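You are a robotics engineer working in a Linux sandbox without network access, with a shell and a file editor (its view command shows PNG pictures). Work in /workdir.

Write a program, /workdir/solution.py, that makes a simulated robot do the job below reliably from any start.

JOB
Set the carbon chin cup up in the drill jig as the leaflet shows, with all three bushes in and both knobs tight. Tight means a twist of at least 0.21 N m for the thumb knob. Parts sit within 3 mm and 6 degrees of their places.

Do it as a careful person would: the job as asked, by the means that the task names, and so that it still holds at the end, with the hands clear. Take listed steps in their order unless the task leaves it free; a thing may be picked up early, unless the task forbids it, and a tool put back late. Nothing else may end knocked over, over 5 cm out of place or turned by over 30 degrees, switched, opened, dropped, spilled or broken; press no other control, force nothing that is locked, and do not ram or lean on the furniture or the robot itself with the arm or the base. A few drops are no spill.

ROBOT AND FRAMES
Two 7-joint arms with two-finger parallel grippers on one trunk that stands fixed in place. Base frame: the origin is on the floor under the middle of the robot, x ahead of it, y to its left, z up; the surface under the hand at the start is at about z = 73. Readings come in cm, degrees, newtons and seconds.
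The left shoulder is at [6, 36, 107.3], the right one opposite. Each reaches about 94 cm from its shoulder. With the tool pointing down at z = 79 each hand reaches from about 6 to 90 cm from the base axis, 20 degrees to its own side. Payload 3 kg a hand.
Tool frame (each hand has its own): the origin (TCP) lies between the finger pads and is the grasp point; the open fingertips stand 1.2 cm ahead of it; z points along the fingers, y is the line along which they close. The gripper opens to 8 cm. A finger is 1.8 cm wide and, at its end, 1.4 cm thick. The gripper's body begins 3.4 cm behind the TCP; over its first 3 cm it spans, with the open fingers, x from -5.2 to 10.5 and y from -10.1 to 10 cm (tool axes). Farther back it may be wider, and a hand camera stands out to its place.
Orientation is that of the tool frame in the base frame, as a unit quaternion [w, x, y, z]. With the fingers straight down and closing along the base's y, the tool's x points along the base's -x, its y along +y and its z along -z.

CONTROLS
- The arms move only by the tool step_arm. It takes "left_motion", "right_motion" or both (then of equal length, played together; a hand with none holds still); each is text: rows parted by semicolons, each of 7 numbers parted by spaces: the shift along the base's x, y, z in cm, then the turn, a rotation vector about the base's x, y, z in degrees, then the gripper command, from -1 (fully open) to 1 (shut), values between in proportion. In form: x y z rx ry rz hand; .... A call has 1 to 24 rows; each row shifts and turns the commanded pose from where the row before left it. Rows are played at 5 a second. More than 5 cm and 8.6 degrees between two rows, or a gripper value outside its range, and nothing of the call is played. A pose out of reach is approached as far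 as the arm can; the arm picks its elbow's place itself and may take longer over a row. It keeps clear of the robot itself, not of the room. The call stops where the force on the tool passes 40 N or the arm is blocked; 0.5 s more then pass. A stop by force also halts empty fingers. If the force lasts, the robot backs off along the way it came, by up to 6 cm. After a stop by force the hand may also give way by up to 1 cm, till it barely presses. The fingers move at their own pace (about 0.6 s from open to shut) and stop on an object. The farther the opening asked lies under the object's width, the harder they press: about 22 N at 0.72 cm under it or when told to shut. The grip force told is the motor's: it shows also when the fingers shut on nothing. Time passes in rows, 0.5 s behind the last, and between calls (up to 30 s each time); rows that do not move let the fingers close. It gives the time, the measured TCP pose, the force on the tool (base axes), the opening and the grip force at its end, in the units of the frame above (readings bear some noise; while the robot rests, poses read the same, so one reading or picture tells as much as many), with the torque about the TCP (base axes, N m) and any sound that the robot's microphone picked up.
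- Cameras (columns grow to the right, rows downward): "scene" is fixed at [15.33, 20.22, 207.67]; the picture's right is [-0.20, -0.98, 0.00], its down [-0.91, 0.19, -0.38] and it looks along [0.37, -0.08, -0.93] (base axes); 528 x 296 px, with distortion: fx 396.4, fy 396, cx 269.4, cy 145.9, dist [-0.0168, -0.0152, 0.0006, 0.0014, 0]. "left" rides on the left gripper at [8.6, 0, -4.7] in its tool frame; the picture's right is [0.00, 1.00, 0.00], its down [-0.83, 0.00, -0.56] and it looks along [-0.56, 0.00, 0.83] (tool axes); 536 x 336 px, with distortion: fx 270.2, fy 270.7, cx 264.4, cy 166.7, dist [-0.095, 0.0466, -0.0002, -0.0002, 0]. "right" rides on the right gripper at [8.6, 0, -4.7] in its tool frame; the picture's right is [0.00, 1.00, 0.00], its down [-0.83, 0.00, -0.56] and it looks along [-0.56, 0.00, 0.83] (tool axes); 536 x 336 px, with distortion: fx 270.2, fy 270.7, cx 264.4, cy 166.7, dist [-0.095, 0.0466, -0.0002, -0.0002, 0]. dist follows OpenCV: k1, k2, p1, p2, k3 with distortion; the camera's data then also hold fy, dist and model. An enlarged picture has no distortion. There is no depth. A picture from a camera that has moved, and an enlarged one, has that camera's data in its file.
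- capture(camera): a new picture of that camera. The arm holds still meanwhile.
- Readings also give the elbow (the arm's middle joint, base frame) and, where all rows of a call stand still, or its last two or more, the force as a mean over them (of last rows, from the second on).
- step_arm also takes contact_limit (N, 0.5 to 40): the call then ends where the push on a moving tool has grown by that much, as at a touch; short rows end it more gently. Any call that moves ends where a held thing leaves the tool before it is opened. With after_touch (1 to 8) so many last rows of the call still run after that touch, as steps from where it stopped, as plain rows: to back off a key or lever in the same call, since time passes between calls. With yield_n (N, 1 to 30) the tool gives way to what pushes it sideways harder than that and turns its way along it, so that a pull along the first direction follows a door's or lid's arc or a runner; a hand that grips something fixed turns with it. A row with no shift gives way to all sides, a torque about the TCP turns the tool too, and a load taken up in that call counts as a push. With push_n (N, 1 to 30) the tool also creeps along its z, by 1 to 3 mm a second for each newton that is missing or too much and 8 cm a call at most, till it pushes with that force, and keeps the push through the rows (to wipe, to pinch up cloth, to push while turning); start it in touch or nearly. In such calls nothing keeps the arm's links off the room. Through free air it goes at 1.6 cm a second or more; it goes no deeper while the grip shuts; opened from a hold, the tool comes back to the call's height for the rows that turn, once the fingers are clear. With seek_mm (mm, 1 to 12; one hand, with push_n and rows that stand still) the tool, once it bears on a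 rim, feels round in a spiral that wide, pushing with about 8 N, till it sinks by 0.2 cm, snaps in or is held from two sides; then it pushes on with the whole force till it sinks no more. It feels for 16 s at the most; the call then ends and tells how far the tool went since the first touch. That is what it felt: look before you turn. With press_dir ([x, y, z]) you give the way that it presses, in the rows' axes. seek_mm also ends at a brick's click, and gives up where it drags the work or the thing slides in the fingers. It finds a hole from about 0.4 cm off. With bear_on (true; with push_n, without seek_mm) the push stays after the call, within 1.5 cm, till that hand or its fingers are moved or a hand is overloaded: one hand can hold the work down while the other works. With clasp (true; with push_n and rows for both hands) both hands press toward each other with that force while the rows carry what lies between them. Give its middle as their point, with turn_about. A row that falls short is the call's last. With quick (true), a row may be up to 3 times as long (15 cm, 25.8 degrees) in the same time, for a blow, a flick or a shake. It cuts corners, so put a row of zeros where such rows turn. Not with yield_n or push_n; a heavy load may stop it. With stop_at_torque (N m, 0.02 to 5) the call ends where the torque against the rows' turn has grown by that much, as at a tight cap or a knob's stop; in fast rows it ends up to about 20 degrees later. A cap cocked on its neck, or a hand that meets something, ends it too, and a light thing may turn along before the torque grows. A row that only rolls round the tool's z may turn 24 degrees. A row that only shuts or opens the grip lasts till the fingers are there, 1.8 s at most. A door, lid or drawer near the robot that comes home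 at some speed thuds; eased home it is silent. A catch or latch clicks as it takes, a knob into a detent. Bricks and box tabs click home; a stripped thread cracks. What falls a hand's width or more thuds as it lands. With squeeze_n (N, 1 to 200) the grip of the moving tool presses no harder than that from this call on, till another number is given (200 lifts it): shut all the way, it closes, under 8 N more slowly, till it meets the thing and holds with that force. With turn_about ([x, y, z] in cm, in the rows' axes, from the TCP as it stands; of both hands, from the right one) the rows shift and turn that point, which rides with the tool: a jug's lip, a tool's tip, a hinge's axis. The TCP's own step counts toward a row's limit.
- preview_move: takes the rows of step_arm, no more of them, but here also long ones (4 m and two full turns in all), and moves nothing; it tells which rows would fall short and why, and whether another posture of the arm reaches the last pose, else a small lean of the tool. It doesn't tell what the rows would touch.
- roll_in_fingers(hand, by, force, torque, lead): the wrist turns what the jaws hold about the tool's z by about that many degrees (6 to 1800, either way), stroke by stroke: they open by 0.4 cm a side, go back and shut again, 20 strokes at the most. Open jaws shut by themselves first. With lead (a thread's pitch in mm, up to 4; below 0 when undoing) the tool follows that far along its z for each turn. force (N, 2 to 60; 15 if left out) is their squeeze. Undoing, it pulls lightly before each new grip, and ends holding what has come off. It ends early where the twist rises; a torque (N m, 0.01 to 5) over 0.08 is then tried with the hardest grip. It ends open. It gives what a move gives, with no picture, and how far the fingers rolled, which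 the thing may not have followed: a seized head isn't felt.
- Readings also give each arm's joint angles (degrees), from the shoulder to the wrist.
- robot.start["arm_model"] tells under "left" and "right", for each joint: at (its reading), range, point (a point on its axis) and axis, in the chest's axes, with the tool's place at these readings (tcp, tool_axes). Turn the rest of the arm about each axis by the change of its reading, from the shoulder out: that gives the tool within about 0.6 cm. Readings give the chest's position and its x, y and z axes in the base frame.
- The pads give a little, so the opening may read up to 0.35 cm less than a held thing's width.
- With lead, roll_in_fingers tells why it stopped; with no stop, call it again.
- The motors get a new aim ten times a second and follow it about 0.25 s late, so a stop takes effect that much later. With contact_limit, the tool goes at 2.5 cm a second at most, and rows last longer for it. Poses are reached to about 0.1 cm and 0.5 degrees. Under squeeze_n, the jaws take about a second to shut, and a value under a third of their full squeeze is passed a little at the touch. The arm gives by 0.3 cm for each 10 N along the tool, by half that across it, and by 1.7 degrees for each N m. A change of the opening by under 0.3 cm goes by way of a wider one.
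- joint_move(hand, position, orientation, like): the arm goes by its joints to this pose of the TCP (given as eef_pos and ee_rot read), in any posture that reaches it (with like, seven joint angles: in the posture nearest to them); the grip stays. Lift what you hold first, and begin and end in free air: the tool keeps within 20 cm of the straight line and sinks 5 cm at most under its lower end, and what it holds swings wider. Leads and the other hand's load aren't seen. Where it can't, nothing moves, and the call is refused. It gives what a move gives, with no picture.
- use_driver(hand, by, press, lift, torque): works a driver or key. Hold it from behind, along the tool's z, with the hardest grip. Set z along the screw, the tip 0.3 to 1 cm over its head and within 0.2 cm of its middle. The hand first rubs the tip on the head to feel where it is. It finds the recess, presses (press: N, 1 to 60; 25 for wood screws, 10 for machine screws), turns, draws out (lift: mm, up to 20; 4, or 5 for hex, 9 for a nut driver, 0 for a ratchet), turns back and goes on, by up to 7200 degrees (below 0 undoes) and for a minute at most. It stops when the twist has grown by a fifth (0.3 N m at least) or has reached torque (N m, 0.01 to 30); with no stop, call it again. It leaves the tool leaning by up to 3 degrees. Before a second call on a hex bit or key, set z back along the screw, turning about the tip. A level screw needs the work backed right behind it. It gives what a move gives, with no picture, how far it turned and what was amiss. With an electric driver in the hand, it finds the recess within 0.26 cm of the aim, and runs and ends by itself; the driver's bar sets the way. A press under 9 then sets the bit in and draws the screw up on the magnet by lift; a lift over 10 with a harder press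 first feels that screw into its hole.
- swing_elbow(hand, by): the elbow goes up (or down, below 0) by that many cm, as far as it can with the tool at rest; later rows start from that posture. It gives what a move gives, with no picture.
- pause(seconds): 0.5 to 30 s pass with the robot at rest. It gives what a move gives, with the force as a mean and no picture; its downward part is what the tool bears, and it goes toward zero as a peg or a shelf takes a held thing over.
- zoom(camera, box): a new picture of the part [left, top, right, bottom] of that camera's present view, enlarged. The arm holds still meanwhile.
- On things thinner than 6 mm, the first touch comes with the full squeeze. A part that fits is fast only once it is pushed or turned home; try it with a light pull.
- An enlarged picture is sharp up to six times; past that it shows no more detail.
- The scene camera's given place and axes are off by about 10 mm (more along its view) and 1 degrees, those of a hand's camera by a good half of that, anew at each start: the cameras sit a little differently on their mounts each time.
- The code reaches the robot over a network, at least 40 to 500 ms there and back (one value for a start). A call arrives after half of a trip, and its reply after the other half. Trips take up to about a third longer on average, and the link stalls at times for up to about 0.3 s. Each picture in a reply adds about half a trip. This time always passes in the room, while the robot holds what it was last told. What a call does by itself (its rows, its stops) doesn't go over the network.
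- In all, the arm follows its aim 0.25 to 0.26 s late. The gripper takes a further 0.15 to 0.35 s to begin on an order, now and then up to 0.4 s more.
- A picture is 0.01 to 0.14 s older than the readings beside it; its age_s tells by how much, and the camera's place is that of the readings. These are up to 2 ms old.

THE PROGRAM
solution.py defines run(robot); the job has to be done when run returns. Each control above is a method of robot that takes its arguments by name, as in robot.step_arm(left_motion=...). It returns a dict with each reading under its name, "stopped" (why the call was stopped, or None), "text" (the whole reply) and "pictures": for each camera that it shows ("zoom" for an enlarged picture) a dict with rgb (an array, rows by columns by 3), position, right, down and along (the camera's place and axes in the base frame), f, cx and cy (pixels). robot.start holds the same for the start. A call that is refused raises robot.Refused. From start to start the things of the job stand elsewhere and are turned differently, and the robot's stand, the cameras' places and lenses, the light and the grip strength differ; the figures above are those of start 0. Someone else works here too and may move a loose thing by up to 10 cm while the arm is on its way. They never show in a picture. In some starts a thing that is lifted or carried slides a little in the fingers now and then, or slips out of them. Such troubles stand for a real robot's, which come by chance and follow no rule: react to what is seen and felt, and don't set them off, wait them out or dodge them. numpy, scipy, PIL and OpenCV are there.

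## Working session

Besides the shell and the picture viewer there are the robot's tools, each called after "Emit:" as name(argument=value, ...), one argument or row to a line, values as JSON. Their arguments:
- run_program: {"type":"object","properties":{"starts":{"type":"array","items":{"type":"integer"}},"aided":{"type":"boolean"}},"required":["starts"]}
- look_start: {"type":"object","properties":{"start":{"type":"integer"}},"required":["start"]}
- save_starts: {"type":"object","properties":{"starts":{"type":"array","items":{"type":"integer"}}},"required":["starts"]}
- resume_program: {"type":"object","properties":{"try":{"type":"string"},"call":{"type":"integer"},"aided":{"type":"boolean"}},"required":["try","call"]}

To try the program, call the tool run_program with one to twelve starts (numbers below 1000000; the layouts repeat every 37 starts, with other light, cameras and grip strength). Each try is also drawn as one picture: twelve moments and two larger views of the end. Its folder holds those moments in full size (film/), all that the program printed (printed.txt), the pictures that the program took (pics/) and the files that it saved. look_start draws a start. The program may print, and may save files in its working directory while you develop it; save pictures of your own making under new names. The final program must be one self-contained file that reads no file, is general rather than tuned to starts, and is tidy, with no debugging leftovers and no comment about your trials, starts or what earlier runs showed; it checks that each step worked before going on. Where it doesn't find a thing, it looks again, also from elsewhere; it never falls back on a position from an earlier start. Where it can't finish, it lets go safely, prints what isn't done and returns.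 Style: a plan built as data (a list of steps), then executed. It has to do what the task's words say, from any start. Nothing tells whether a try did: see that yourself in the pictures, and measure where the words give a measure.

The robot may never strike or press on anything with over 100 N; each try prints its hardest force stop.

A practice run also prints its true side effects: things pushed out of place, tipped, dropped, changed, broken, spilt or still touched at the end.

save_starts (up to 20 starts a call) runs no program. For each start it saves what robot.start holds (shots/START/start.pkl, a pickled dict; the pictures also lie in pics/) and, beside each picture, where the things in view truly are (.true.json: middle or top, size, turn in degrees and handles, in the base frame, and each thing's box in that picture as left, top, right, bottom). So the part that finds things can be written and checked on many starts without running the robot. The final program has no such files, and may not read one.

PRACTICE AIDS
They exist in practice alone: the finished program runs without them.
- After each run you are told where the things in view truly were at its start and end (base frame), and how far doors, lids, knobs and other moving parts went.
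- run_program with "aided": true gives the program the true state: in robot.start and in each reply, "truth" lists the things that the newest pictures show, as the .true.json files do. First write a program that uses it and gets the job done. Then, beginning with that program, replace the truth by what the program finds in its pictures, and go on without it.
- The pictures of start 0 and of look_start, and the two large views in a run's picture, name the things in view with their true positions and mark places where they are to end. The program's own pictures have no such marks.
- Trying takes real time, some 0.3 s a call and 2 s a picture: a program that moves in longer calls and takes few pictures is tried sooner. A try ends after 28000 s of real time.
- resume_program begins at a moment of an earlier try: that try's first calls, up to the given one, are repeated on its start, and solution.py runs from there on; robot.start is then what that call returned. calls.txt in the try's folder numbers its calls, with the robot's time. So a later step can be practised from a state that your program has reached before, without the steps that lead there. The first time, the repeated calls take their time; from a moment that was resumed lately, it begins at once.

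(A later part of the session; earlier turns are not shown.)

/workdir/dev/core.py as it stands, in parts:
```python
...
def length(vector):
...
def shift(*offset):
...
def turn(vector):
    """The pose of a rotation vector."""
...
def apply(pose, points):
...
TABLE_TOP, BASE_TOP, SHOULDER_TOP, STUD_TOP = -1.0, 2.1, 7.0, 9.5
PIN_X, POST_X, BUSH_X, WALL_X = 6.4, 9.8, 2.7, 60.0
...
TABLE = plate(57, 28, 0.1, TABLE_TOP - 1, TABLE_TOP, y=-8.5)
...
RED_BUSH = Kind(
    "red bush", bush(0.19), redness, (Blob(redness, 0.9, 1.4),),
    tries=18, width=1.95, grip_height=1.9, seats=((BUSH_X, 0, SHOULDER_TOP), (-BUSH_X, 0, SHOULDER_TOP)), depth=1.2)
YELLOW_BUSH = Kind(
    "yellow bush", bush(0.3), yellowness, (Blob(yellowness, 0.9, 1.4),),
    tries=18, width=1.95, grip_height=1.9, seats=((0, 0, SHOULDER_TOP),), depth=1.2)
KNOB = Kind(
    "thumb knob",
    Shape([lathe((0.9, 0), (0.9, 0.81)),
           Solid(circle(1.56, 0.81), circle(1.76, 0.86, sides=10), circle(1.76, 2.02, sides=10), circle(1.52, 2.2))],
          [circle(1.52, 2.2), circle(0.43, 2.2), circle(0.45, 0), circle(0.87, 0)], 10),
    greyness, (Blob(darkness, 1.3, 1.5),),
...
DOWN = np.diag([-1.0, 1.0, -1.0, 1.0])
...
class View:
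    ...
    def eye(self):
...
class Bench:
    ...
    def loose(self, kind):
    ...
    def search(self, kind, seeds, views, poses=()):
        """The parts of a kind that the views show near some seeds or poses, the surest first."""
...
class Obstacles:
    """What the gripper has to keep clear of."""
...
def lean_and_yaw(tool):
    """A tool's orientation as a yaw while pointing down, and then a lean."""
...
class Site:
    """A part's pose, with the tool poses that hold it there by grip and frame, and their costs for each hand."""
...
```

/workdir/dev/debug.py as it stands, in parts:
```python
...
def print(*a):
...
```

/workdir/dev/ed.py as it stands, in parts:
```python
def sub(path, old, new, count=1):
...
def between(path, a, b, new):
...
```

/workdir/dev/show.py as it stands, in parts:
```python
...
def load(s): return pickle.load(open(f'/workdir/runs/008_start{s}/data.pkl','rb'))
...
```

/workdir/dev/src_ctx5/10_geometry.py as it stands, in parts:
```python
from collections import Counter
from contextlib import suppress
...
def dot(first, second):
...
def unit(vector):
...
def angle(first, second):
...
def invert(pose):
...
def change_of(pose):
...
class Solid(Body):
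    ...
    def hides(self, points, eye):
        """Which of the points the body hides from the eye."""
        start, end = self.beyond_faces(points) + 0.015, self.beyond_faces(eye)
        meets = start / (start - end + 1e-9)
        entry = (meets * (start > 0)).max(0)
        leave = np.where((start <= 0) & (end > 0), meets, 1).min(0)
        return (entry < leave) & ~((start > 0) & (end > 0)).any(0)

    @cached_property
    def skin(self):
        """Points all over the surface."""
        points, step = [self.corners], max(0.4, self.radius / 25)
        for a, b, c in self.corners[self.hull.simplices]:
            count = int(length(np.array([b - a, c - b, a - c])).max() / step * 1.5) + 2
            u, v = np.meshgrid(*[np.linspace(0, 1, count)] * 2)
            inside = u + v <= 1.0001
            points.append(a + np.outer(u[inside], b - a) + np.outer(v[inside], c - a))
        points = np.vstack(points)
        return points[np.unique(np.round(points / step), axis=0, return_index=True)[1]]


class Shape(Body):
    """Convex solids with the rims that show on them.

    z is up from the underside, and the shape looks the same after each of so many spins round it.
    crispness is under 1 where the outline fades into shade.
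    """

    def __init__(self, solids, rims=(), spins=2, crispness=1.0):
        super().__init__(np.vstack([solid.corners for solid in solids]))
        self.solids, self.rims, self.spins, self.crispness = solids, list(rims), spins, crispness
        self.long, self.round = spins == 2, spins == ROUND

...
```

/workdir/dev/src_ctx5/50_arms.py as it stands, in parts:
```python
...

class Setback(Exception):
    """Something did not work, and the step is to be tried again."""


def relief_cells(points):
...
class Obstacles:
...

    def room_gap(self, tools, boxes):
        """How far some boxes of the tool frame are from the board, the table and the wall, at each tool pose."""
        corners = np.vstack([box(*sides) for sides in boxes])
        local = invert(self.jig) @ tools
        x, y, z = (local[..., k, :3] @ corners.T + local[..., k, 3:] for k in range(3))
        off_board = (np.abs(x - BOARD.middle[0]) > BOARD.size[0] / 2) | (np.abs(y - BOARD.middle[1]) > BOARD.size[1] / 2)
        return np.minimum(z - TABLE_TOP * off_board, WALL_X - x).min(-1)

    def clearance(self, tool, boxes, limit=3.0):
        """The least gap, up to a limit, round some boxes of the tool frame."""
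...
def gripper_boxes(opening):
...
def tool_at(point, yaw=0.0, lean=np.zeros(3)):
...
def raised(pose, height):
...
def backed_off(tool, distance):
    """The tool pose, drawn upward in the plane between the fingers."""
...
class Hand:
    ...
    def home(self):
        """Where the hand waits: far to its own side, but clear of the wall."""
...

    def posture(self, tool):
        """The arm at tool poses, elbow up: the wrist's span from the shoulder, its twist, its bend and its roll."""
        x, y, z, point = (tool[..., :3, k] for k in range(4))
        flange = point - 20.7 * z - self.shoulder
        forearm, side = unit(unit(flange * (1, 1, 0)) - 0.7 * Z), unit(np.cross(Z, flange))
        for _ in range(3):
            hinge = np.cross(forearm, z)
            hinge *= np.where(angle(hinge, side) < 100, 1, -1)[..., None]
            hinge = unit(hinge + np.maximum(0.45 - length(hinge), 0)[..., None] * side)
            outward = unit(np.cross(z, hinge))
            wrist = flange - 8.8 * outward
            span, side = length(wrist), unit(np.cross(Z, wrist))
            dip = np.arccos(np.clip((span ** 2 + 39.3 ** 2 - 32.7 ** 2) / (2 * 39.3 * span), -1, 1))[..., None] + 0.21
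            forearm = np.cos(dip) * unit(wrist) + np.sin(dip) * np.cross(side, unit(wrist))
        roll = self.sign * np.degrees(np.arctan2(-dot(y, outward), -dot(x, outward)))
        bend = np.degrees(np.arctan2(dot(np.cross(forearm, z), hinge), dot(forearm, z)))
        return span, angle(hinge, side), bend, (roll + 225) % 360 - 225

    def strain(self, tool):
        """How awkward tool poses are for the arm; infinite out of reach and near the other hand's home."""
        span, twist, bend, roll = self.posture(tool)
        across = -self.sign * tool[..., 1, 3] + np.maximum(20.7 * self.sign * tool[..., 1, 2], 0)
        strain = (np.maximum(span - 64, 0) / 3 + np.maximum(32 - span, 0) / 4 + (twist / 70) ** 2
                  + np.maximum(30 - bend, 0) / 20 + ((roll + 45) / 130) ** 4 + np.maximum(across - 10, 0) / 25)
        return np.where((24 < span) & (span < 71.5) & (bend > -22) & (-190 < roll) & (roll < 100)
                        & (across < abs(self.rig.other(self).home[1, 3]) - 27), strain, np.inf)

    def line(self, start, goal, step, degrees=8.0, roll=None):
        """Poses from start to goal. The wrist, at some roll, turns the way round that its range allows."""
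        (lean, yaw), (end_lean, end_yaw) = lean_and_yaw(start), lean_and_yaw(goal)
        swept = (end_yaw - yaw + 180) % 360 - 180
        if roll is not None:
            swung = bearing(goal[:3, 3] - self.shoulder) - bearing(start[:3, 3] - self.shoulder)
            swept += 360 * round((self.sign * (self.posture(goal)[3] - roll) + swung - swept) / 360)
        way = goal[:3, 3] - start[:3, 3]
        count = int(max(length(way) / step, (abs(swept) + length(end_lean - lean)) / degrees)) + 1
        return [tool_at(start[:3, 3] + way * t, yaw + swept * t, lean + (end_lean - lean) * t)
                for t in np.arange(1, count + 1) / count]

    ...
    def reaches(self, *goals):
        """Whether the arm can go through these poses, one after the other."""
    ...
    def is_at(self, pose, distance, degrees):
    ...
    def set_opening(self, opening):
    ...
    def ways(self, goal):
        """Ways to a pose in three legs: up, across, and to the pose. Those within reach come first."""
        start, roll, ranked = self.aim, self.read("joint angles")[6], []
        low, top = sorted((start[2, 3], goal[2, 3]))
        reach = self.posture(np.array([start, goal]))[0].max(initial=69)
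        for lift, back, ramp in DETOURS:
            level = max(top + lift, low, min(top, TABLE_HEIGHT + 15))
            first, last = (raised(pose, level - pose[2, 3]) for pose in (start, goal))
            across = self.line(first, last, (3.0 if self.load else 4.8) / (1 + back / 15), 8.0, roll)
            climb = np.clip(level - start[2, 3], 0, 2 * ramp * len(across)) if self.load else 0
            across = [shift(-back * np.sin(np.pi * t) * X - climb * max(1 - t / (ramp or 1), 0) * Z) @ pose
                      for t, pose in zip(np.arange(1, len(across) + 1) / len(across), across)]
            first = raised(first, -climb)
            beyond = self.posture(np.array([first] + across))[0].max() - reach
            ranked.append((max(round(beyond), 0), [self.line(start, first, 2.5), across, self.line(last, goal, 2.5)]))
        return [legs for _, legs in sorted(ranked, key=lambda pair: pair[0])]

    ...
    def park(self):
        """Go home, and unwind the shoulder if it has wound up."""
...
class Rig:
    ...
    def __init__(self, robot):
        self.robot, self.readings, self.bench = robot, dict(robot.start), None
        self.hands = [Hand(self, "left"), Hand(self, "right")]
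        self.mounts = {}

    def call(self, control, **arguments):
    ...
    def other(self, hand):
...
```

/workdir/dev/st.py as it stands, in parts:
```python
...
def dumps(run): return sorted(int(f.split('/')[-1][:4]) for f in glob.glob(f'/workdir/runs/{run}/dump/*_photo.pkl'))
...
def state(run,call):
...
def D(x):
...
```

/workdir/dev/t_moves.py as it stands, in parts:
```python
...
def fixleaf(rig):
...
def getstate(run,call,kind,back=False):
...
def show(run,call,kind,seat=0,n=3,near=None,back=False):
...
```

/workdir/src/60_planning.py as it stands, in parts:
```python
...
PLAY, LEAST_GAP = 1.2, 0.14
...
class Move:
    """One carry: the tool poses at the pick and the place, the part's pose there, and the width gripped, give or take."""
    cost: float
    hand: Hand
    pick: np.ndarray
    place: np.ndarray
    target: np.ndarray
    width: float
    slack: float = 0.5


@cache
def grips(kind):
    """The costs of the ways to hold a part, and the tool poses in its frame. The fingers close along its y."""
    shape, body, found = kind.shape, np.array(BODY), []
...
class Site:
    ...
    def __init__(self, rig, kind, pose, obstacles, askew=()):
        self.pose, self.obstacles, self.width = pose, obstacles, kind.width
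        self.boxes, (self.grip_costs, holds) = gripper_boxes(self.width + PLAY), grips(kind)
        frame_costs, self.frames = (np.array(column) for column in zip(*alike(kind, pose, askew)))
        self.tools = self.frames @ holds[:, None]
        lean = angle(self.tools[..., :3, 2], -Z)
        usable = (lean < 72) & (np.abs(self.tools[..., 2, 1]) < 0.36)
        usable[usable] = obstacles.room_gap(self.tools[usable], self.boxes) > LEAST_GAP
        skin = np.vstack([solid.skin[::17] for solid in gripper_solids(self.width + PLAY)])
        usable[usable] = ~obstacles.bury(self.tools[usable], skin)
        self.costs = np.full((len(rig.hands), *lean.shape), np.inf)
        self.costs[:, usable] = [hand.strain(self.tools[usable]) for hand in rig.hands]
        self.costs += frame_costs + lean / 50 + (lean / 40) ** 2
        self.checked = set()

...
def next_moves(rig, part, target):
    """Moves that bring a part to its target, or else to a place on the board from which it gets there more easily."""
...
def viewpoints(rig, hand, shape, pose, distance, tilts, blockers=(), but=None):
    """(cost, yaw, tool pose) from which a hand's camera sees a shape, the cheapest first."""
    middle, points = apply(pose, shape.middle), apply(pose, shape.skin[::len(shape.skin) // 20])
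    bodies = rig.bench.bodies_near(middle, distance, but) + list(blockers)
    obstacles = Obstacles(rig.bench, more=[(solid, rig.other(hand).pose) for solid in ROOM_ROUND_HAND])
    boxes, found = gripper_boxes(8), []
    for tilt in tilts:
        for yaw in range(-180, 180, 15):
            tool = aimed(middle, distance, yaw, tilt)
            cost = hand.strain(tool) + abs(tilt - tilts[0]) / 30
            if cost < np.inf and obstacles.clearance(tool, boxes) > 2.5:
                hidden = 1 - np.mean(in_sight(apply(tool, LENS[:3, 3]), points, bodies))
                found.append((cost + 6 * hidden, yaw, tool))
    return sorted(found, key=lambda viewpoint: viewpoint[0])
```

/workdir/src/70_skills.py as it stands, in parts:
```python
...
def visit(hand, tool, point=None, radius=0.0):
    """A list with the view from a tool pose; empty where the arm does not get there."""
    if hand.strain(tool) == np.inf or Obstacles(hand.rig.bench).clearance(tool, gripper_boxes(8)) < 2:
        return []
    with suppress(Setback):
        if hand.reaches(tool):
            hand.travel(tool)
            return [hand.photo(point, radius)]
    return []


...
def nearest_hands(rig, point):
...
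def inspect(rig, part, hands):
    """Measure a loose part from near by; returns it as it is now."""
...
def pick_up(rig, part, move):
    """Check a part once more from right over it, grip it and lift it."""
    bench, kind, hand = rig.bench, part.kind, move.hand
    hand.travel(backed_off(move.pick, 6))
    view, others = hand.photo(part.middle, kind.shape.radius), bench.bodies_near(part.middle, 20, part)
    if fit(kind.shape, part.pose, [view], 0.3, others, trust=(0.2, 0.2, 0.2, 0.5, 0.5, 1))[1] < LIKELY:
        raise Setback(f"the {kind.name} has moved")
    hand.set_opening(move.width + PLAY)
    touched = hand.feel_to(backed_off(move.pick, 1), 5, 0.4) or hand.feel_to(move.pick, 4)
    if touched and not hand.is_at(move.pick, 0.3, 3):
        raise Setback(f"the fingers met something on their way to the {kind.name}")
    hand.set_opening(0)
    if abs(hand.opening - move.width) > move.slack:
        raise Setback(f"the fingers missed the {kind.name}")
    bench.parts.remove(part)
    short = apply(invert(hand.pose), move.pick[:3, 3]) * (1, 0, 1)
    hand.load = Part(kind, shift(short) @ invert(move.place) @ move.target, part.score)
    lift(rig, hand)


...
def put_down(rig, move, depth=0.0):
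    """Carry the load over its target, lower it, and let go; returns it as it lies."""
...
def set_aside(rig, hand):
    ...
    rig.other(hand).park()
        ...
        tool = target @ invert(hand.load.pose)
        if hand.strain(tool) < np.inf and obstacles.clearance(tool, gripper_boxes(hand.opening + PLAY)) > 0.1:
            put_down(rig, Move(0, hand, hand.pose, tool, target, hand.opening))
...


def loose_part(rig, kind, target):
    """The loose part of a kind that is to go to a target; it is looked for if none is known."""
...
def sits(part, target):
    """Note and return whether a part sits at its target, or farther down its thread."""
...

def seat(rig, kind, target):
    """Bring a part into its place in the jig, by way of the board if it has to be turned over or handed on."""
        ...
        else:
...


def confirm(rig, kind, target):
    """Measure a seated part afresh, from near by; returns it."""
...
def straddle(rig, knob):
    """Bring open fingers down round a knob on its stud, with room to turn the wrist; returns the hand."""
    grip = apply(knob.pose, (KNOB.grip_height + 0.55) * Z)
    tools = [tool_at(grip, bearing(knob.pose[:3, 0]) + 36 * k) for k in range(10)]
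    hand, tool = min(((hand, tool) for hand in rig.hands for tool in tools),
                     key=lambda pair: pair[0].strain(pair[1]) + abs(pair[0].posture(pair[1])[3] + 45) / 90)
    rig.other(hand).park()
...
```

```bash
cd /workdir && cat > dev/fk.py <<'E'
from st import *
S=pickle.load(open('/workdir/shots/13/start.pkl','rb'))
def fk(side,q):
    m=S['arm_model'][side]; J=m['joints'] if 'joints' in m else m
    T=np.eye(4); pts=[]; ax=[]
    for j,a in zip(J,q):
        p=np.array(j['point'],float); d=np.array(j['axis'],float)
        pts.append(apply(T,p)+(0,0,107.3)); ax.append(T[:3,:3]@d)
        T=T@shift(p)@turn(d*(a-j['at']))@shift(-p)
    return np.array(pts),np.array(ax),apply(T,np.array(m['tcp'],float))+(0,0,107.3)
if __name__=='__main__':
    print(S['arm_model']['left'].keys())
    rig=state('019_start13',253); ob=Obstacles(rig.bench)
    for q in ([33,78,1,45,-39,31,-118],[38,78,-9,47,-25,29,-123],[29,79,10,44,-50,34,-115]):
        P,A,t=fk('left',q); print(P[3:],A[4:],t)
        w=P[5]; d=length(ob.cloud-w); print('nearest',d.min(),ob.cloud[d.argmin()])
        rel=ob.cloud-w; al=rel@A[4]; rad=length(rel-al[:,None]*A[4]); s=(al<5)&(al>-35); k=np.argmin(np.where(s,rad,99)); print('forearm axis',rad[k],al[k],rel[k]@A[5],ob.cloud[k])
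E
dev/py dev/fk.py
```

```text
dict_keys(['at', 'range', 'point', 'axis', 'slides', 'tcp', 'tool_axes'])Traceback (most recent call last):
  File "/workdir/dev/fk.py", line 15, in <module>
    P,A,t=fk('left',q); print(P[3:],A[4:],t)
          ~~^^^^^^^^^^
  File "/workdir/dev/fk.py", line 7, in fk
    p=np.array(j['point'],float); d=np.array(j['axis'],float)
               ~^^^^^^^^^
TypeError: string indices must be integers, not 'str'
```

View /workdir/runs/019_start13/film.png

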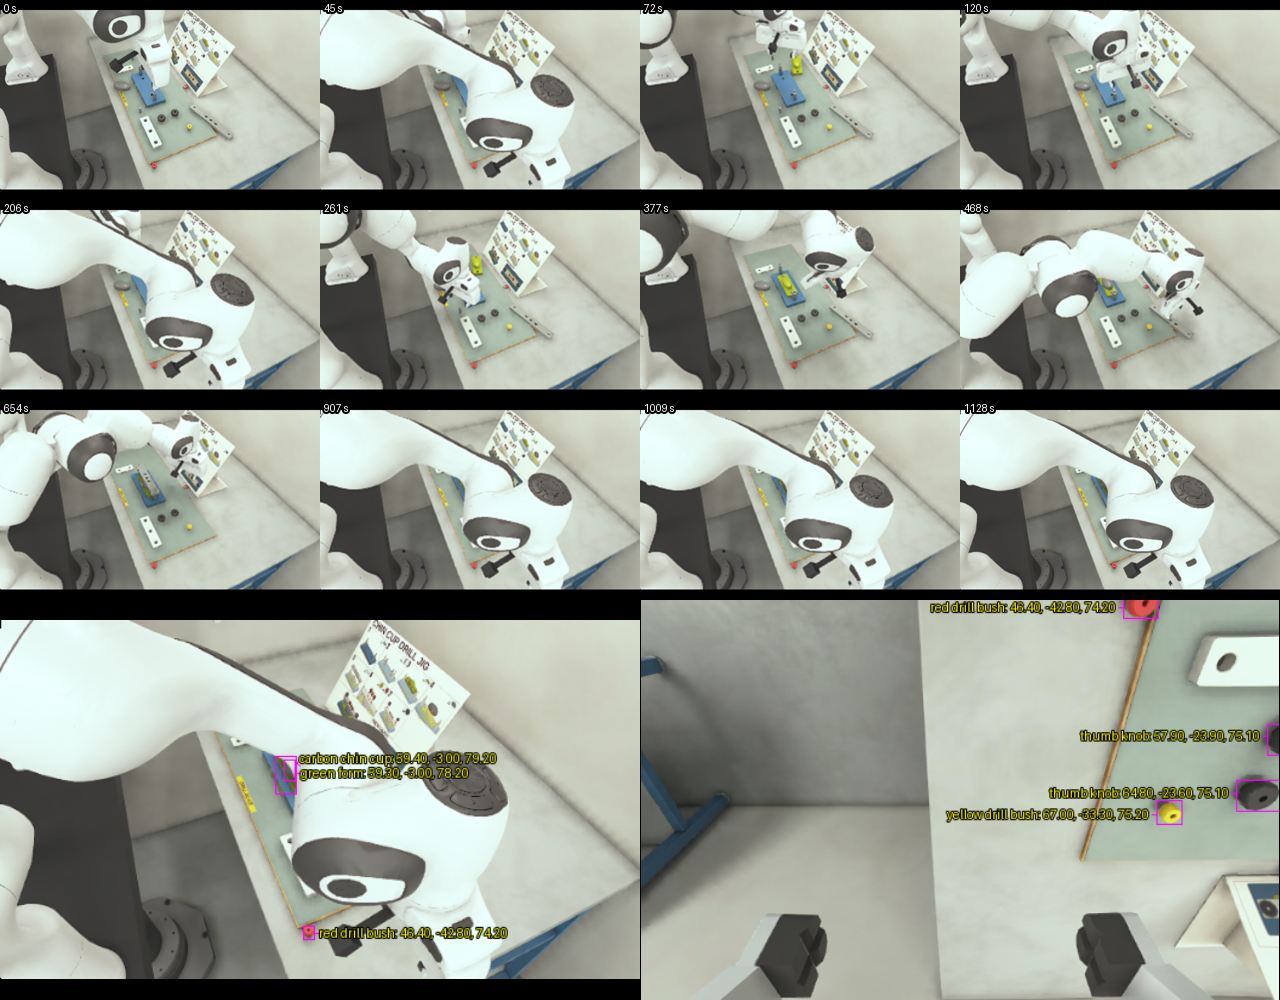

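```bash
cd /workdir && sed -i "s/J=m\['joints'\] if 'joints' in m else m/J=[dict(point=p,axis=a,at=t) for p,a,t in zip(m['point'],m['axis'],m['at'])]/" dev/fk.py && dev/py dev/fk.py
```

```text
dict_keys(['at', 'range', 'point', 'axis', 'slides', 'tcp', 'tool_axes'])
[[ 33.28  18.11 105.8 ]
 [ 63.85  -2.19  91.81]
 [ 63.85  -2.19  91.81]
 [ 73.43 -10.11  85.69]] [[-0.7   0.47  0.54]
 [ 0.72  0.47  0.51]
 [-0.59  0.01  0.81]] [ 79.32 -10.26  77.61]
nearest 10.011833667543218 [61.22 -2.15 82.15]
forearm axis 0.2678238725315975 -27.39069448155061 0.13968807082331927 [ 83.04 -15.09  77.11]
[[ 32.48  16.94 105.9 ]
 [ 63.12  -2.53  90.9 ]
 [ 63.12  -2.53  90.9 ]
 [ 73.12 -10.    84.88]] [[-0.71  0.41  0.56]
 [ 0.69  0.54  0.48]
 [-0.57  0.01  0.82]] [ 78.85 -10.05  76.7 ]
nearest 8.956127508272482 [61.22 -2.76 82.15]
forearm axis 0.6884957680163387 -27.597504909260913 -0.5327320211518848 [ 82.51 -14.54  75.35]
[[ 33.79  18.95 105.36]
 [ 64.09  -1.96  91.67]
 [ 64.09  -1.96  91.67]
 [ 73.32  -9.99  85.17]] [[-0.67  0.51  0.53]
 [ 0.74  0.42  0.52]
 [-0.58  0.01  0.81]] [ 79.13 -10.04  77.03]
nearest 9.942454287943493 [61.22 -1.84 82.14]
forearm axis 0.40038261292219934 -27.843799988707893 0.3353794349267618 [ 83.07 -16.21  77.11]
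```

```bash
cd /workdir && grep -n "strain(\|posture(" src/*.py && dev/py - <<'E'
import sys; sys.path.insert(0,'dev')
from ed import *
f='50_arms.py'
between(f,'    @cached_property\n    def relief','    def room_gap','''    @cached_property
    def heights(self):
        """The heights of the table, the wall and the obstacles over the base frame, in cells of half a cm."""
        heights = np.zeros((400, 400), np.float32)
        edge, wall = relief_cells(apply(self.jig, np.array([WALL_X, TABLE.corners[:, 1].max(), 0])))
        heights[edge:], heights[:, wall:] = self.jig[2, 3] + TABLE_TOP, 200
        np.maximum.at(heights, relief_cells(self.cloud), self.cloud[:, 2])
        return heights

    @cached_property
    def cores(self):
        return ndimage.grey_erosion(ndimage.grey_closing(self.heights, 3), 3)

    @cached_property
    def forearm_floor(self):
        """How low the forearm's middle may come."""
        return cv2.dilate(self.heights, cv2.getStructuringElement(cv2.MORPH_ELLIPSE, (19, 19))) + 6

    def bury(self, tools, points):
        """At which tool poses some points of the tool frame lie plainly inside something."""
        points = np.swapaxes(tools[:, :3, :3] @ points.T + tools[:, :3, 3:], 1, 2)
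        return (points[..., 2] < self.cores[relief_cells(points)]).any(1)

''')
between(f,'    def posture(self, tool):','    def line(','''    def posture(self, tool):
        """The arm at tool poses, with its elbow up."""
        x, y, z, point = (tool[..., :3, k] for k in range(4))
        flange = point - 20.7 * z - self.shoulder
        forearm, side = unit(unit(flange * (1, 1, 0)) - 0.7 * Z), unit(np.cross(Z, flange))
        for _ in range(3):
            hinge = np.cross(forearm, z)
            hinge *= np.where(angle(hinge, side) < 100, 1, -1)[..., None]
            hinge = unit(hinge + np.maximum(0.45 - length(hinge), 0)[..., None] * side)
            outward = unit(np.cross(z, hinge))
            wrist = flange - 8.8 * outward
            span, side = length(wrist), unit(np.cross(Z, wrist))
            dip = np.arccos(np.clip((span ** 2 + 39.3 ** 2 - 32.7 ** 2) / (2 * 39.3 * span), -1, 1))[..., None] + 0.21
            forearm = np.cos(dip) * unit(wrist) + np.sin(dip) * np.cross(side, unit(wrist))
        roll = self.sign * np.degrees(np.arctan2(-dot(y, outward), -dot(x, outward)))
        bend = np.degrees(np.arctan2(dot(np.cross(forearm, z), hinge), dot(forearm, z)))
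        points = np.array([self.shoulder + wrist + aside * hinge - back * forearm for aside, back in FOREARM])
        return Posture(span, angle(hinge, side), bend, (roll + 225) % 360 - 225, points)

    def strain(self, tool, obstacles):
        """How awkward tool poses are; infinite out of reach, near the other hand's home or with the forearm too low."""
        span, twist, bend, roll, forearm = self.posture(tool)
        across = -self.sign * tool[..., 1, 3] + np.maximum(20.7 * self.sign * tool[..., 1, 2], 0)
        room = (forearm[..., 2] - obstacles.forearm_floor[relief_cells(forearm)]).min(0)
        strain = (np.maximum(span - 64, 0) / 3 + np.maximum(32 - span, 0) / 4 + (twist / 70) ** 2
                  + np.maximum(30 - bend, 0) / 20 + ((roll + 45) / 130) ** 4 + np.maximum(across - 10, 0) / 25
                  + np.maximum(3 - room, 0) / 2)
        return np.where((24 < span) & (span < 71.5) & (bend > -22) & (-190 < roll) & (roll < 100) & (room > 0)
                        & (across < abs(self.rig.other(self).home[1, 3]) - 27), strain, np.inf)

''')
sub(f,'self.posture(goal)[3]','self.posture(goal).roll',2)
sub(f,'self.posture(np.array([start, goal]))[0].max','self.posture(np.array([start, goal])).span.max')
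sub(f,'self.posture(np.array([first] + across))[0].max()','self.posture(np.array([first] + across)).span.max()')
sub(f,'''

class Setback(Exception):''','''
# Points in the forearm, along the wrist's hinge and back toward the elbow.
FOREARM = [(2, 0), (-4, 0), (-9, 0), (-7, 10), (0, 14)]

# The wrist's span from the shoulder, its three angles, and where the forearm's points are.
Posture = namedtuple("Posture", "span twist bend roll forearm")


class Setback(Exception):''')
sub(f,'        self.mounts = {}\n','        self.mounts, self.failed_moves = {}, []\n')
sub('10_geometry.py','from collections import Counter','from collections import Counter, namedtuple')
f='60_planning.py'
sub(f,'hand.strain(self.tools[usable])','hand.strain(self.tools[usable], obstacles)')
sub(f,'cost = hand.strain(tool) +','cost = hand.strain(tool, obstacles) +')
sub(f,'''    slack: float = 0.5
''','''    slack: float = 0.5

    def picks_like(self, other):
        change = change_of(invert(self.pick) @ other.pick)
        return self.hand is other.hand and length(change[:3]) < 1 and length(change[3:]) < 8
''')
f='70_skills.py'
sub(f,'''    if hand.strain(tool) == np.inf or Obstacles(hand.rig.bench).clearance(tool, gripper_boxes(8)) < 2:''','''    obstacles = Obstacles(hand.rig.bench)
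    if hand.strain(tool, obstacles) == np.inf or obstacles.clearance(tool, gripper_boxes(8)) < 2:''')
sub(f,'if hand.strain(tool) < np.inf and obstacles.clearance(tool, gripper_boxes(hand.opening + PLAY)) > 0.1:','if (hand.strain(tool, obstacles) < np.inf\n                and obstacles.clearance(tool, gripper_boxes(hand.opening + PLAY)) > 0.1):')
sub(f,'''    grip = apply(knob.pose, (KNOB.grip_height + 0.55) * Z)
''','''    grip, obstacles = apply(knob.pose, (KNOB.grip_height + 0.55) * Z), Obstacles(rig.bench)
''')
sub(f,'key=lambda pair: pair[0].strain(pair[1]) + abs(pair[0].posture(pair[1])[3] + 45) / 90)','key=lambda pair: pair[0].strain(pair[1], obstacles) + abs(pair[0].posture(pair[1]).roll + 45) / 90)')
sub(f,'''    if touched and not hand.is_at(move.pick, 0.3, 3):
        raise Setback(f"the fingers met something on their way to the {kind.name}")
    hand.set_opening(0)
    if abs(hand.opening - move.width) > move.slack:
        raise Setback(f"the fingers missed the {kind.name}")
''','''    if touched and not hand.is_at(move.pick, 0.3, 3):
        rig.failed_moves.append(move)
        raise Setback(f"the hand met something on its way to the {kind.name}")
    hand.set_opening(0)
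    if abs(hand.opening - move.width) > move.slack:
        rig.failed_moves.append(move)
        raise Setback(f"the fingers missed the {kind.name}")
''')
between(f,'def seat(rig','def confirm','''def choose_move(rig, part, target):
    """The best move that the arm can make and that is not like one that failed; with none left, those come up again."""
    for move in next_moves(rig, part, target):
        if not any(map(move.picks_like, rig.failed_moves)):
            rig.other(move.hand).park()
            if move.hand.reaches(backed_off(move.pick, 6), move.pick, raised(move.pick, 10),
                                 raised(move.place, 8), move.place):
                return move
    rig.failed_moves.clear()
    raise Setback(f"there is no way to grip the {part.kind.name}")


def seat(rig, kind, target):
    """Bring a part into its place in the jig, by way of the board if it has to be turned over or handed on."""
    for _ in range(5):
        part = loose_part(rig, kind, target)
        first = next(next_moves(rig, part, target), None)
        hands = [first.hand, rig.other(first.hand)] if first else nearest_hands(rig, part.middle)
        part = inspect(rig, part, hands)
        if sits(part, target):
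            return
        move = choose_move(rig, part, target)
        pick_up(rig, part, move)
        direct = np.allclose(move.target[:3, 3], target[:3, 3])
        if sits(put_down(rig, move, kind.depth if direct else 0), target):
            return
    raise Setback(f"the {kind.name} does not sit in its place")


''')
E
dev/build.sh; cat > dev/t_a.py <<'E'
from t_moves import *
show('019_start13',249,RED_BUSH,n=6,near=(78,-9,74))
show('018_start11',342,YELLOW_BUSH,n=2)
import re
# forearm room at all recorded real poses
for run in ['019_start13','019_start3','019_start11','017_start2','017_start15','018_start17','018_start6']:
    ds=dumps(run); out=[]; last=None
    for l in open(f'/workdir/runs/{run}/log.txt'):
        m=re.search(r"#\s*(\d+)\].*step_arm \{'(left|right)_motion.*T\(\[([^\]]*)\] yaw=(\S+) lean=\[([^\]]*)\]\).*q=\[([^\]]*)\]",l)
        if m and int(m[1])>90:
            T=tool_at(np.array(m[3].split(),float),float(m[4]),np.append(np.array(m[5].split(),float),0))
            if T[2,3]>90 and angle(T[:3,2],-Z)<30: continue
            c=max(d for d in ds if d<=int(m[1]))
            if c!=last: rig=state(run,c); fixleaf(rig); ob=Obstacles(rig.bench); last=c
            F=rig.hands[m[2]=='right'].posture(T).forearm; room=(F[:,2]-ob.forearm_floor[relief_cells(F)]).min()
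            out.append((round(float(room),1),int(m[1]),m[2],D(T),'BLOCK' if 'blocked' in l else ''))
    print(run); [print('   ',o) for o in sorted(out)[:3]]
E
dev/py dev/t_a.py
```

```text
src/50_arms.py:129:    def posture(self, tool):
src/50_arms.py:147:    def strain(self, tool):
src/50_arms.py:149:        span, twist, bend, roll = self.posture(tool)
src/50_arms.py:162:            swept += 360 * round((self.sign * (self.posture(goal)[3] - roll) + swung - swept) / 360)
src/50_arms.py:179:            roll = self.posture(goal)[3]
src/50_arms.py:213:        reach = self.posture(np.array([start, goal]))[0].max(initial=69)
src/50_arms.py:222:            beyond = self.posture(np.array([first] + across))[0].max() - reach
src/60_planning.py:71:        self.costs[:, usable] = [hand.strain(self.tools[usable]) for hand in rig.hands]
src/60_planning.py:189:            cost = hand.strain(tool) + abs(tilt - tilts[0]) / 30
src/70_skills.py:17:    if hand.strain(tool) == np.inf or Obstacles(hand.rig.bench).clearance(tool, gripper_boxes(8)) < 2:
src/70_skills.py:252:        if hand.strain(tool) < np.inf and obstacles.clearance(tool, gripper_boxes(hand.opening + PLAY)) > 0.1:
src/70_skills.py:331:                     key=lambda pair: pair[0].strain(pair[1]) + abs(pair[0].posture(pair[1])[3] + 45) / 90)
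019_start13 253 <red bush [78.35 -9.59 74.  ] ax=[ 1.  0. -0.] yaw=-180 sc=0.85>
   end 17.8s
018_start11 344 <yellow bush [70.66 10.91 75.02] ax=[-0.3   0.95  0.  ] yaw=131 sc=0.75>
   13.8s <move left 6.35 pick=T([70.87 10.91 75.8 ] yaw=-180 lean=[-0. 15.]) place=T([ 64.23 -22.85  75.78] yaw=-45 lean=[-11. -11.]) target ax=[-0.46 -0.89  0.  ]> [ 64.95 -21.88  75.01]
   13.8s <move left 7.10 pick=T([70.87 10.91 75.8 ] yaw=-180 lean=[-0. 15.]) place=T([ 64.27 -22.82  75.78] yaw=-60 lean=[-13.  -8.]) target ax=[-0.67 -0.74  0.  ]> [ 65.22 -22.07  75.01]
   end 13.8s
019_start13
    (-1.3, 310, 'left', 'T([79.34 -9.7  77.16] yaw=-179 lean=[  0. -36.])', 'BLOCK')
    (-1.3, 311, 'left', 'T([79.34 -9.67 77.19] yaw=-180 lean=[  0. -36.])', '')
    (-1.3, 329, 'left', 'T([79.36 -9.93 77.25] yaw=-180 lean=[ -1. -36.])', 'BLOCK')
019_start3
    (7.0, 124, 'left', 'T([82.66 29.54 77.22] yaw=-15 lean=[ -3. -10.])', '')
    (7.0, 125, 'left', 'T([82.67 29.54 77.23] yaw=-15 lean=[ -3. -10.])', '')
    (8.0, 123, 'left', 'T([82.72 29.49 78.21] yaw=-15 lean=[-2. -9.])', '')
019_start11
    (5.7, 397, 'left', 'T([78.68 10.91 76.14] yaw=-28 lean=[-5. -8.])', '')
    (5.7, 398, 'left', 'T([78.69 10.9  76.14] yaw=-28 lean=[-5. -8.])', '')
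    (6.7, 396, 'left', 'T([78.61 10.84 77.18] yaw=-29 lean=[-5. -8.])', '')
017_start2
    (6.1, 340, 'right', 'T([48.83  5.53 76.26] yaw=45 lean=[ 29. -29.])', '')
    (6.1, 343, 'right', 'T([48.83  5.54 76.26] yaw=45 lean=[ 29. -29.])', '')
    (6.6, 339, 'right', 'T([48.87  5.6  76.68] yaw=45 lean=[ 29. -29.])', '')
017_start15
    (7.9, 247, 'left', 'T([74.13  3.31 76.56] yaw=-150 lean=[ 0. -0.])', '')
    (7.9, 248, 'left', 'T([74.13  3.31 76.55] yaw=-150 lean=[ 0. -0.])', '')
    (9.0, 246, 'left', 'T([74.12  3.31 77.66] yaw=-150 lean=[ 0. -0.])', '')
018_start17
    (9.1, 334, 'left', 'T([68.3  -4.33 75.94] yaw=-53 lean=[4. 3.])', '')
    (9.1, 335, 'left', 'T([68.31 -4.33 75.94] yaw=-53 lean=[4. 3.])', '')
    (10.1, 333, 'left', 'T([68.25 -4.33 76.9 ] yaw=-53 lean=[4. 3.])', '')
018_start6
    (3.9, 394, 'right', 'T([82.45 -3.04 76.06] yaw=45 lean=[ 14. -14.])', '')
    (3.9, 395, 'right', 'T([82.46 -3.05 76.05] yaw=45 lean=[ 14. -14.])', '')
    (5.0, 393, 'right', 'T([82.39 -3.07 77.09] yaw=45 lean=[ 14. -14.])', '')
```

```bash
cd /workdir && cat > dev/t_a.py <<'E'
from t_moves import *
rig,c=getstate('019_start13',249,RED_BUSH); print([D(p@DOWN) for _,p in rig.bench.leaflet]); fixleaf(rig); b=rig.bench;  print([D(p@DOWN) for _,p in rig.bench.leaflet])
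p=min(b.loose(RED_BUSH),key=lambda p:length(p.middle-(78,-9,74))); ob=Obstacles(b,p)
S=Site(rig,RED_BUSH,p.pose,ob)
for h,g,f in zip(*np.where(S.costs<np.inf)):
    T=S.tools[g,f]; l,y=lean_and_yaw(T)
    if abs(T[2,1])<.05 and abs(l[1])%10<1 and h==1:
        print(h,D(T),'%.1f'%S.costs[h,g,f],['%.2f'%ob.clearance(backed_off(T,u),S.boxes) for u in (0,1.5,3,6)])
print((S.costs<np.inf).sum((1,2)))
E
dev/py dev/t_a.py | head -70
```

```text
['T([80.09  2.48 72.93] yaw=92 lean=[ 0. -0.])']
['T([80.    2.73 73.05] yaw=91 lean=[ 0. -0.])']
1 T([79.   -9.59 74.55] yaw=0 lean=[-0.  0.]) 2.0 ['0.00', '0.35', '0.94', '2.36']
1 T([79.   -9.59 74.8 ] yaw=0 lean=[-0.  0.]) 2.0 ['0.00', '0.35', '1.01', '2.50']
1 T([79.   -9.59 75.  ] yaw=0 lean=[-0.  0.]) 2.0 ['0.00', '0.36', '1.08', '2.63']
1 T([79.45 -9.59 74.8 ] yaw=0 lean=[-0.  0.]) 2.2 ['0.00', '0.00', '0.59', '2.16']
1 T([79.45 -9.59 75.  ] yaw=0 lean=[-0.  0.]) 2.2 ['0.00', '0.06', '0.71', '2.23']
1 T([78.55 -9.59 74.55] yaw=0 lean=[-0.  0.]) 1.9 ['0.00', '0.70', '1.26', '2.74']
1 T([78.55 -9.59 74.8 ] yaw=0 lean=[-0.  0.]) 1.9 ['0.13', '0.80', '1.42', '2.87']
1 T([78.55 -9.59 75.  ] yaw=0 lean=[-0.  0.]) 1.9 ['0.19', '0.80', '1.50', '2.98']
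1 T([79.   -9.59 74.55] yaw=-180 lean=[-0.  0.]) 2.6 ['0.00', '0.00', '0.00', '0.00']
1 T([79.   -9.59 74.8 ] yaw=-180 lean=[-0.  0.]) 2.6 ['0.00', '0.00', '0.00', '0.00']
1 T([79.   -9.59 75.  ] yaw=-180 lean=[-0.  0.]) 2.6 ['0.00', '0.00', '0.00', '0.00']
1 T([78.55 -9.59 74.55] yaw=-180 lean=[-0.  0.]) 2.5 ['0.00', '0.00', '0.00', '0.00']
1 T([78.55 -9.59 74.8 ] yaw=-180 lean=[-0.  0.]) 2.4 ['0.00', '0.00', '0.00', '0.00']
1 T([78.55 -9.59 75.  ] yaw=-180 lean=[-0.  0.]) 2.4 ['0.00', '0.00', '0.00', '0.00']
1 T([79.45 -9.59 74.55] yaw=-180 lean=[-0.  0.]) 2.7 ['0.00', '0.00', '0.00', '0.00']
1 T([79.45 -9.59 74.8 ] yaw=-180 lean=[-0.  0.]) 2.7 ['0.00', '0.00', '0.00', '0.00']
1 T([79.45 -9.59 75.  ] yaw=-180 lean=[-0.  0.]) 2.7 ['0.00', '0.00', '0.00', '0.00']
[  0 100]
```

```bash
cd /workdir && sed -i 's/ and abs(l\[1\])%10<1 and h==1/ and abs(y)<90/' dev/t_a.py && dev/py dev/t_a.py | sort -k6 | head -90
```

```text
[  0 100]
['T([80.    2.73 73.05] yaw=91 lean=[ 0. -0.])']
['T([80.09  2.48 72.93] yaw=92 lean=[ 0. -0.])']
1 T([78.42 -9.59 74.71] yaw=0 lean=[  0. -10.]) 1.2 ['0.37', '1.27', '2.36', '3.00']
1 T([78.38 -9.59 74.91] yaw=0 lean=[  0. -10.]) 1.2 ['0.57', '1.39', '2.49', '3.00']
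1 T([78.9  -9.59 74.54] yaw=0 lean=[  0. -10.]) 1.3 ['0.20', '1.11', '1.86', '3.00']
1 T([78.86 -9.59 74.79] yaw=0 lean=[  0. -10.]) 1.3 ['0.45', '1.28', '2.03', '3.00']
1 T([78.83 -9.59 74.98] yaw=0 lean=[  0. -10.]) 1.3 ['0.64', '1.44', '2.18', '3.00']
1 T([79.3  -9.59 74.86] yaw=0 lean=[  0. -10.]) 1.4 ['0.18', '1.04', '1.76', '3.00']
1 T([79.27 -9.59 75.06] yaw=0 lean=[  0. -10.]) 1.4 ['0.34', '1.21', '1.87', '3.00']
1 T([79.35 -9.59 74.62] yaw=0 lean=[  0. -10.]) 1.5 ['0.15', '0.82', '1.55', '3.00']
1 T([78.36 -9.59 74.65] yaw=0 lean=[  0. -15.]) 1.0 ['0.26', '1.24', '2.36', '3.00']
1 T([78.31 -9.59 74.85] yaw=0 lean=[  0. -15.]) 1.0 ['0.45', '1.33', '2.51', '3.00']
1 T([78.79 -9.59 74.77] yaw=0 lean=[  0. -15.]) 1.1 ['0.38', '1.33', '2.07', '3.00']
1 T([78.74 -9.59 74.96] yaw=0 lean=[  0. -15.]) 1.1 ['0.57', '1.50', '2.24', '3.00']
1 T([79.23 -9.59 74.89] yaw=0 lean=[  0. -15.]) 1.2 ['0.26', '1.14', '1.81', '3.00']
1 T([79.18 -9.59 75.08] yaw=0 lean=[  0. -15.]) 1.2 ['0.45', '1.22', '1.91', '3.00']
1 T([79.29 -9.59 74.64] yaw=0 lean=[  0. -15.]) 1.3 ['0.11', '0.90', '1.62', '3.00']
1 T([78.23 -9.59 74.78] yaw=0 lean=[  0. -20.]) 1.8 ['0.34', '1.29', '2.53', '3.00']
1 T([78.66 -9.59 74.94] yaw=0 lean=[  0. -20.]) 1.8 ['0.50', '1.56', '2.30', '3.00']
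1 T([79.08 -9.59 75.09] yaw=0 lean=[  0. -20.]) 1.8 ['0.56', '1.26', '1.97', '3.00']
1 T([78.73 -9.59 74.75] yaw=0 lean=[  0. -20.]) 1.9 ['0.31', '1.38', '2.12', '3.00']
1 T([79.23 -9.59 74.67] yaw=0 lean=[  0. -20.]) 2.1 ['0.13', '1.01', '1.71', '3.00']
1 T([78.98 -9.59 75.09] yaw=0 lean=[  0. -25.]) 2.7 ['0.62', '1.31', '2.04', '3.00']
1 T([79.07 -9.59 74.91] yaw=0 lean=[  0. -25.]) 2.8 ['0.44', '1.19', '1.89', '3.00']
1 T([79.17 -9.59 74.69] yaw=0 lean=[  0. -25.]) 3.0 ['0.21', '1.07', '1.73', '3.00']
1 T([78.17 -9.59 74.72] yaw=0 lean=[  0. -25.]) 3.0 ['0.24', '1.28', '2.47', '3.00']
1 T([78.66 -9.59 74.72] yaw=0 lean=[  0. -25.]) 3.0 ['0.25', '1.44', '2.18', '3.00']
1 T([78.5  -9.59 74.51] yaw=0 lean=[ 0. -5.]) 1.5 ['0.23', '1.15', '1.86', '3.00']
1 T([78.48 -9.59 74.76] yaw=0 lean=[ 0. -5.]) 1.5 ['0.48', '1.30', '2.01', '3.00']
1 T([78.46 -9.59 74.96] yaw=0 lean=[ 0. -5.]) 1.5 ['0.68', '1.37', '2.10', '3.00']
1 T([78.95 -9.59 74.55] yaw=0 lean=[ 0. -5.]) 1.6 ['0.23', '0.81', '1.50', '2.98']
1 T([78.93 -9.59 74.79] yaw=0 lean=[ 0. -5.]) 1.6 ['0.23', '0.88', '1.61', '3.00']
1 T([78.91 -9.59 74.99] yaw=0 lean=[ 0. -5.]) 1.6 ['0.24', '0.98', '1.73', '3.00']
1 T([79.36 -9.59 75.03] yaw=0 lean=[ 0. -5.]) 1.7 ['0.08', '0.63', '1.40', '2.87']
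1 T([79.4  -9.59 74.58] yaw=0 lean=[ 0. -5.]) 1.8 ['0.00', '0.37', '1.10', '2.65']
1 T([79.38 -9.59 74.83] yaw=0 lean=[ 0. -5.]) 1.8 ['0.00', '0.51', '1.26', '2.78']
1 T([78.55 -9.59 74.55] yaw=0 lean=[-0.  0.]) 1.9 ['0.00', '0.70', '1.26', '2.74']
1 T([79.   -9.59 74.55] yaw=0 lean=[-0.  0.]) 2.0 ['0.00', '0.35', '0.94', '2.36']
1 T([78.64 -9.59 75.03] yaw=0 lean=[-0.  5.]) 2.5 ['0.00', '0.32', '0.94', '2.36']
1 T([78.62 -9.59 74.83] yaw=0 lean=[-0.  5.]) 2.6 ['0.00', '0.32', '0.80', '2.27']
1 T([78.3  -9.59 74.6 ] yaw=0 lean=[  0. -20.]) 1.9 ['0.16', '1.24', '2.37', '3.00']
1 T([79.15 -9.59 74.9 ] yaw=0 lean=[  0. -20.]) 1.9 ['0.37', '1.17', '1.84', '3.00']
1 T([78.58 -9.59 74.9 ] yaw=0 lean=[  0. -25.]) 2.9 ['0.43', '1.63', '2.36', '3.00']
1 T([78.55 -9.59 74.8 ] yaw=0 lean=[-0.  0.]) 1.9 ['0.13', '0.80', '1.42', '2.87']
1 T([78.55 -9.59 75.  ] yaw=0 lean=[-0.  0.]) 1.9 ['0.19', '0.80', '1.50', '2.98']
1 T([79.   -9.59 74.8 ] yaw=0 lean=[-0.  0.]) 2.0 ['0.00', '0.35', '1.01', '2.50']
1 T([79.   -9.59 75.  ] yaw=0 lean=[-0.  0.]) 2.0 ['0.00', '0.36', '1.08', '2.63']
1 T([79.45 -9.59 74.8 ] yaw=0 lean=[-0.  0.]) 2.2 ['0.00', '0.00', '0.59', '2.16']
1 T([79.45 -9.59 75.  ] yaw=0 lean=[-0.  0.]) 2.2 ['0.00', '0.06', '0.71', '2.23']
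```

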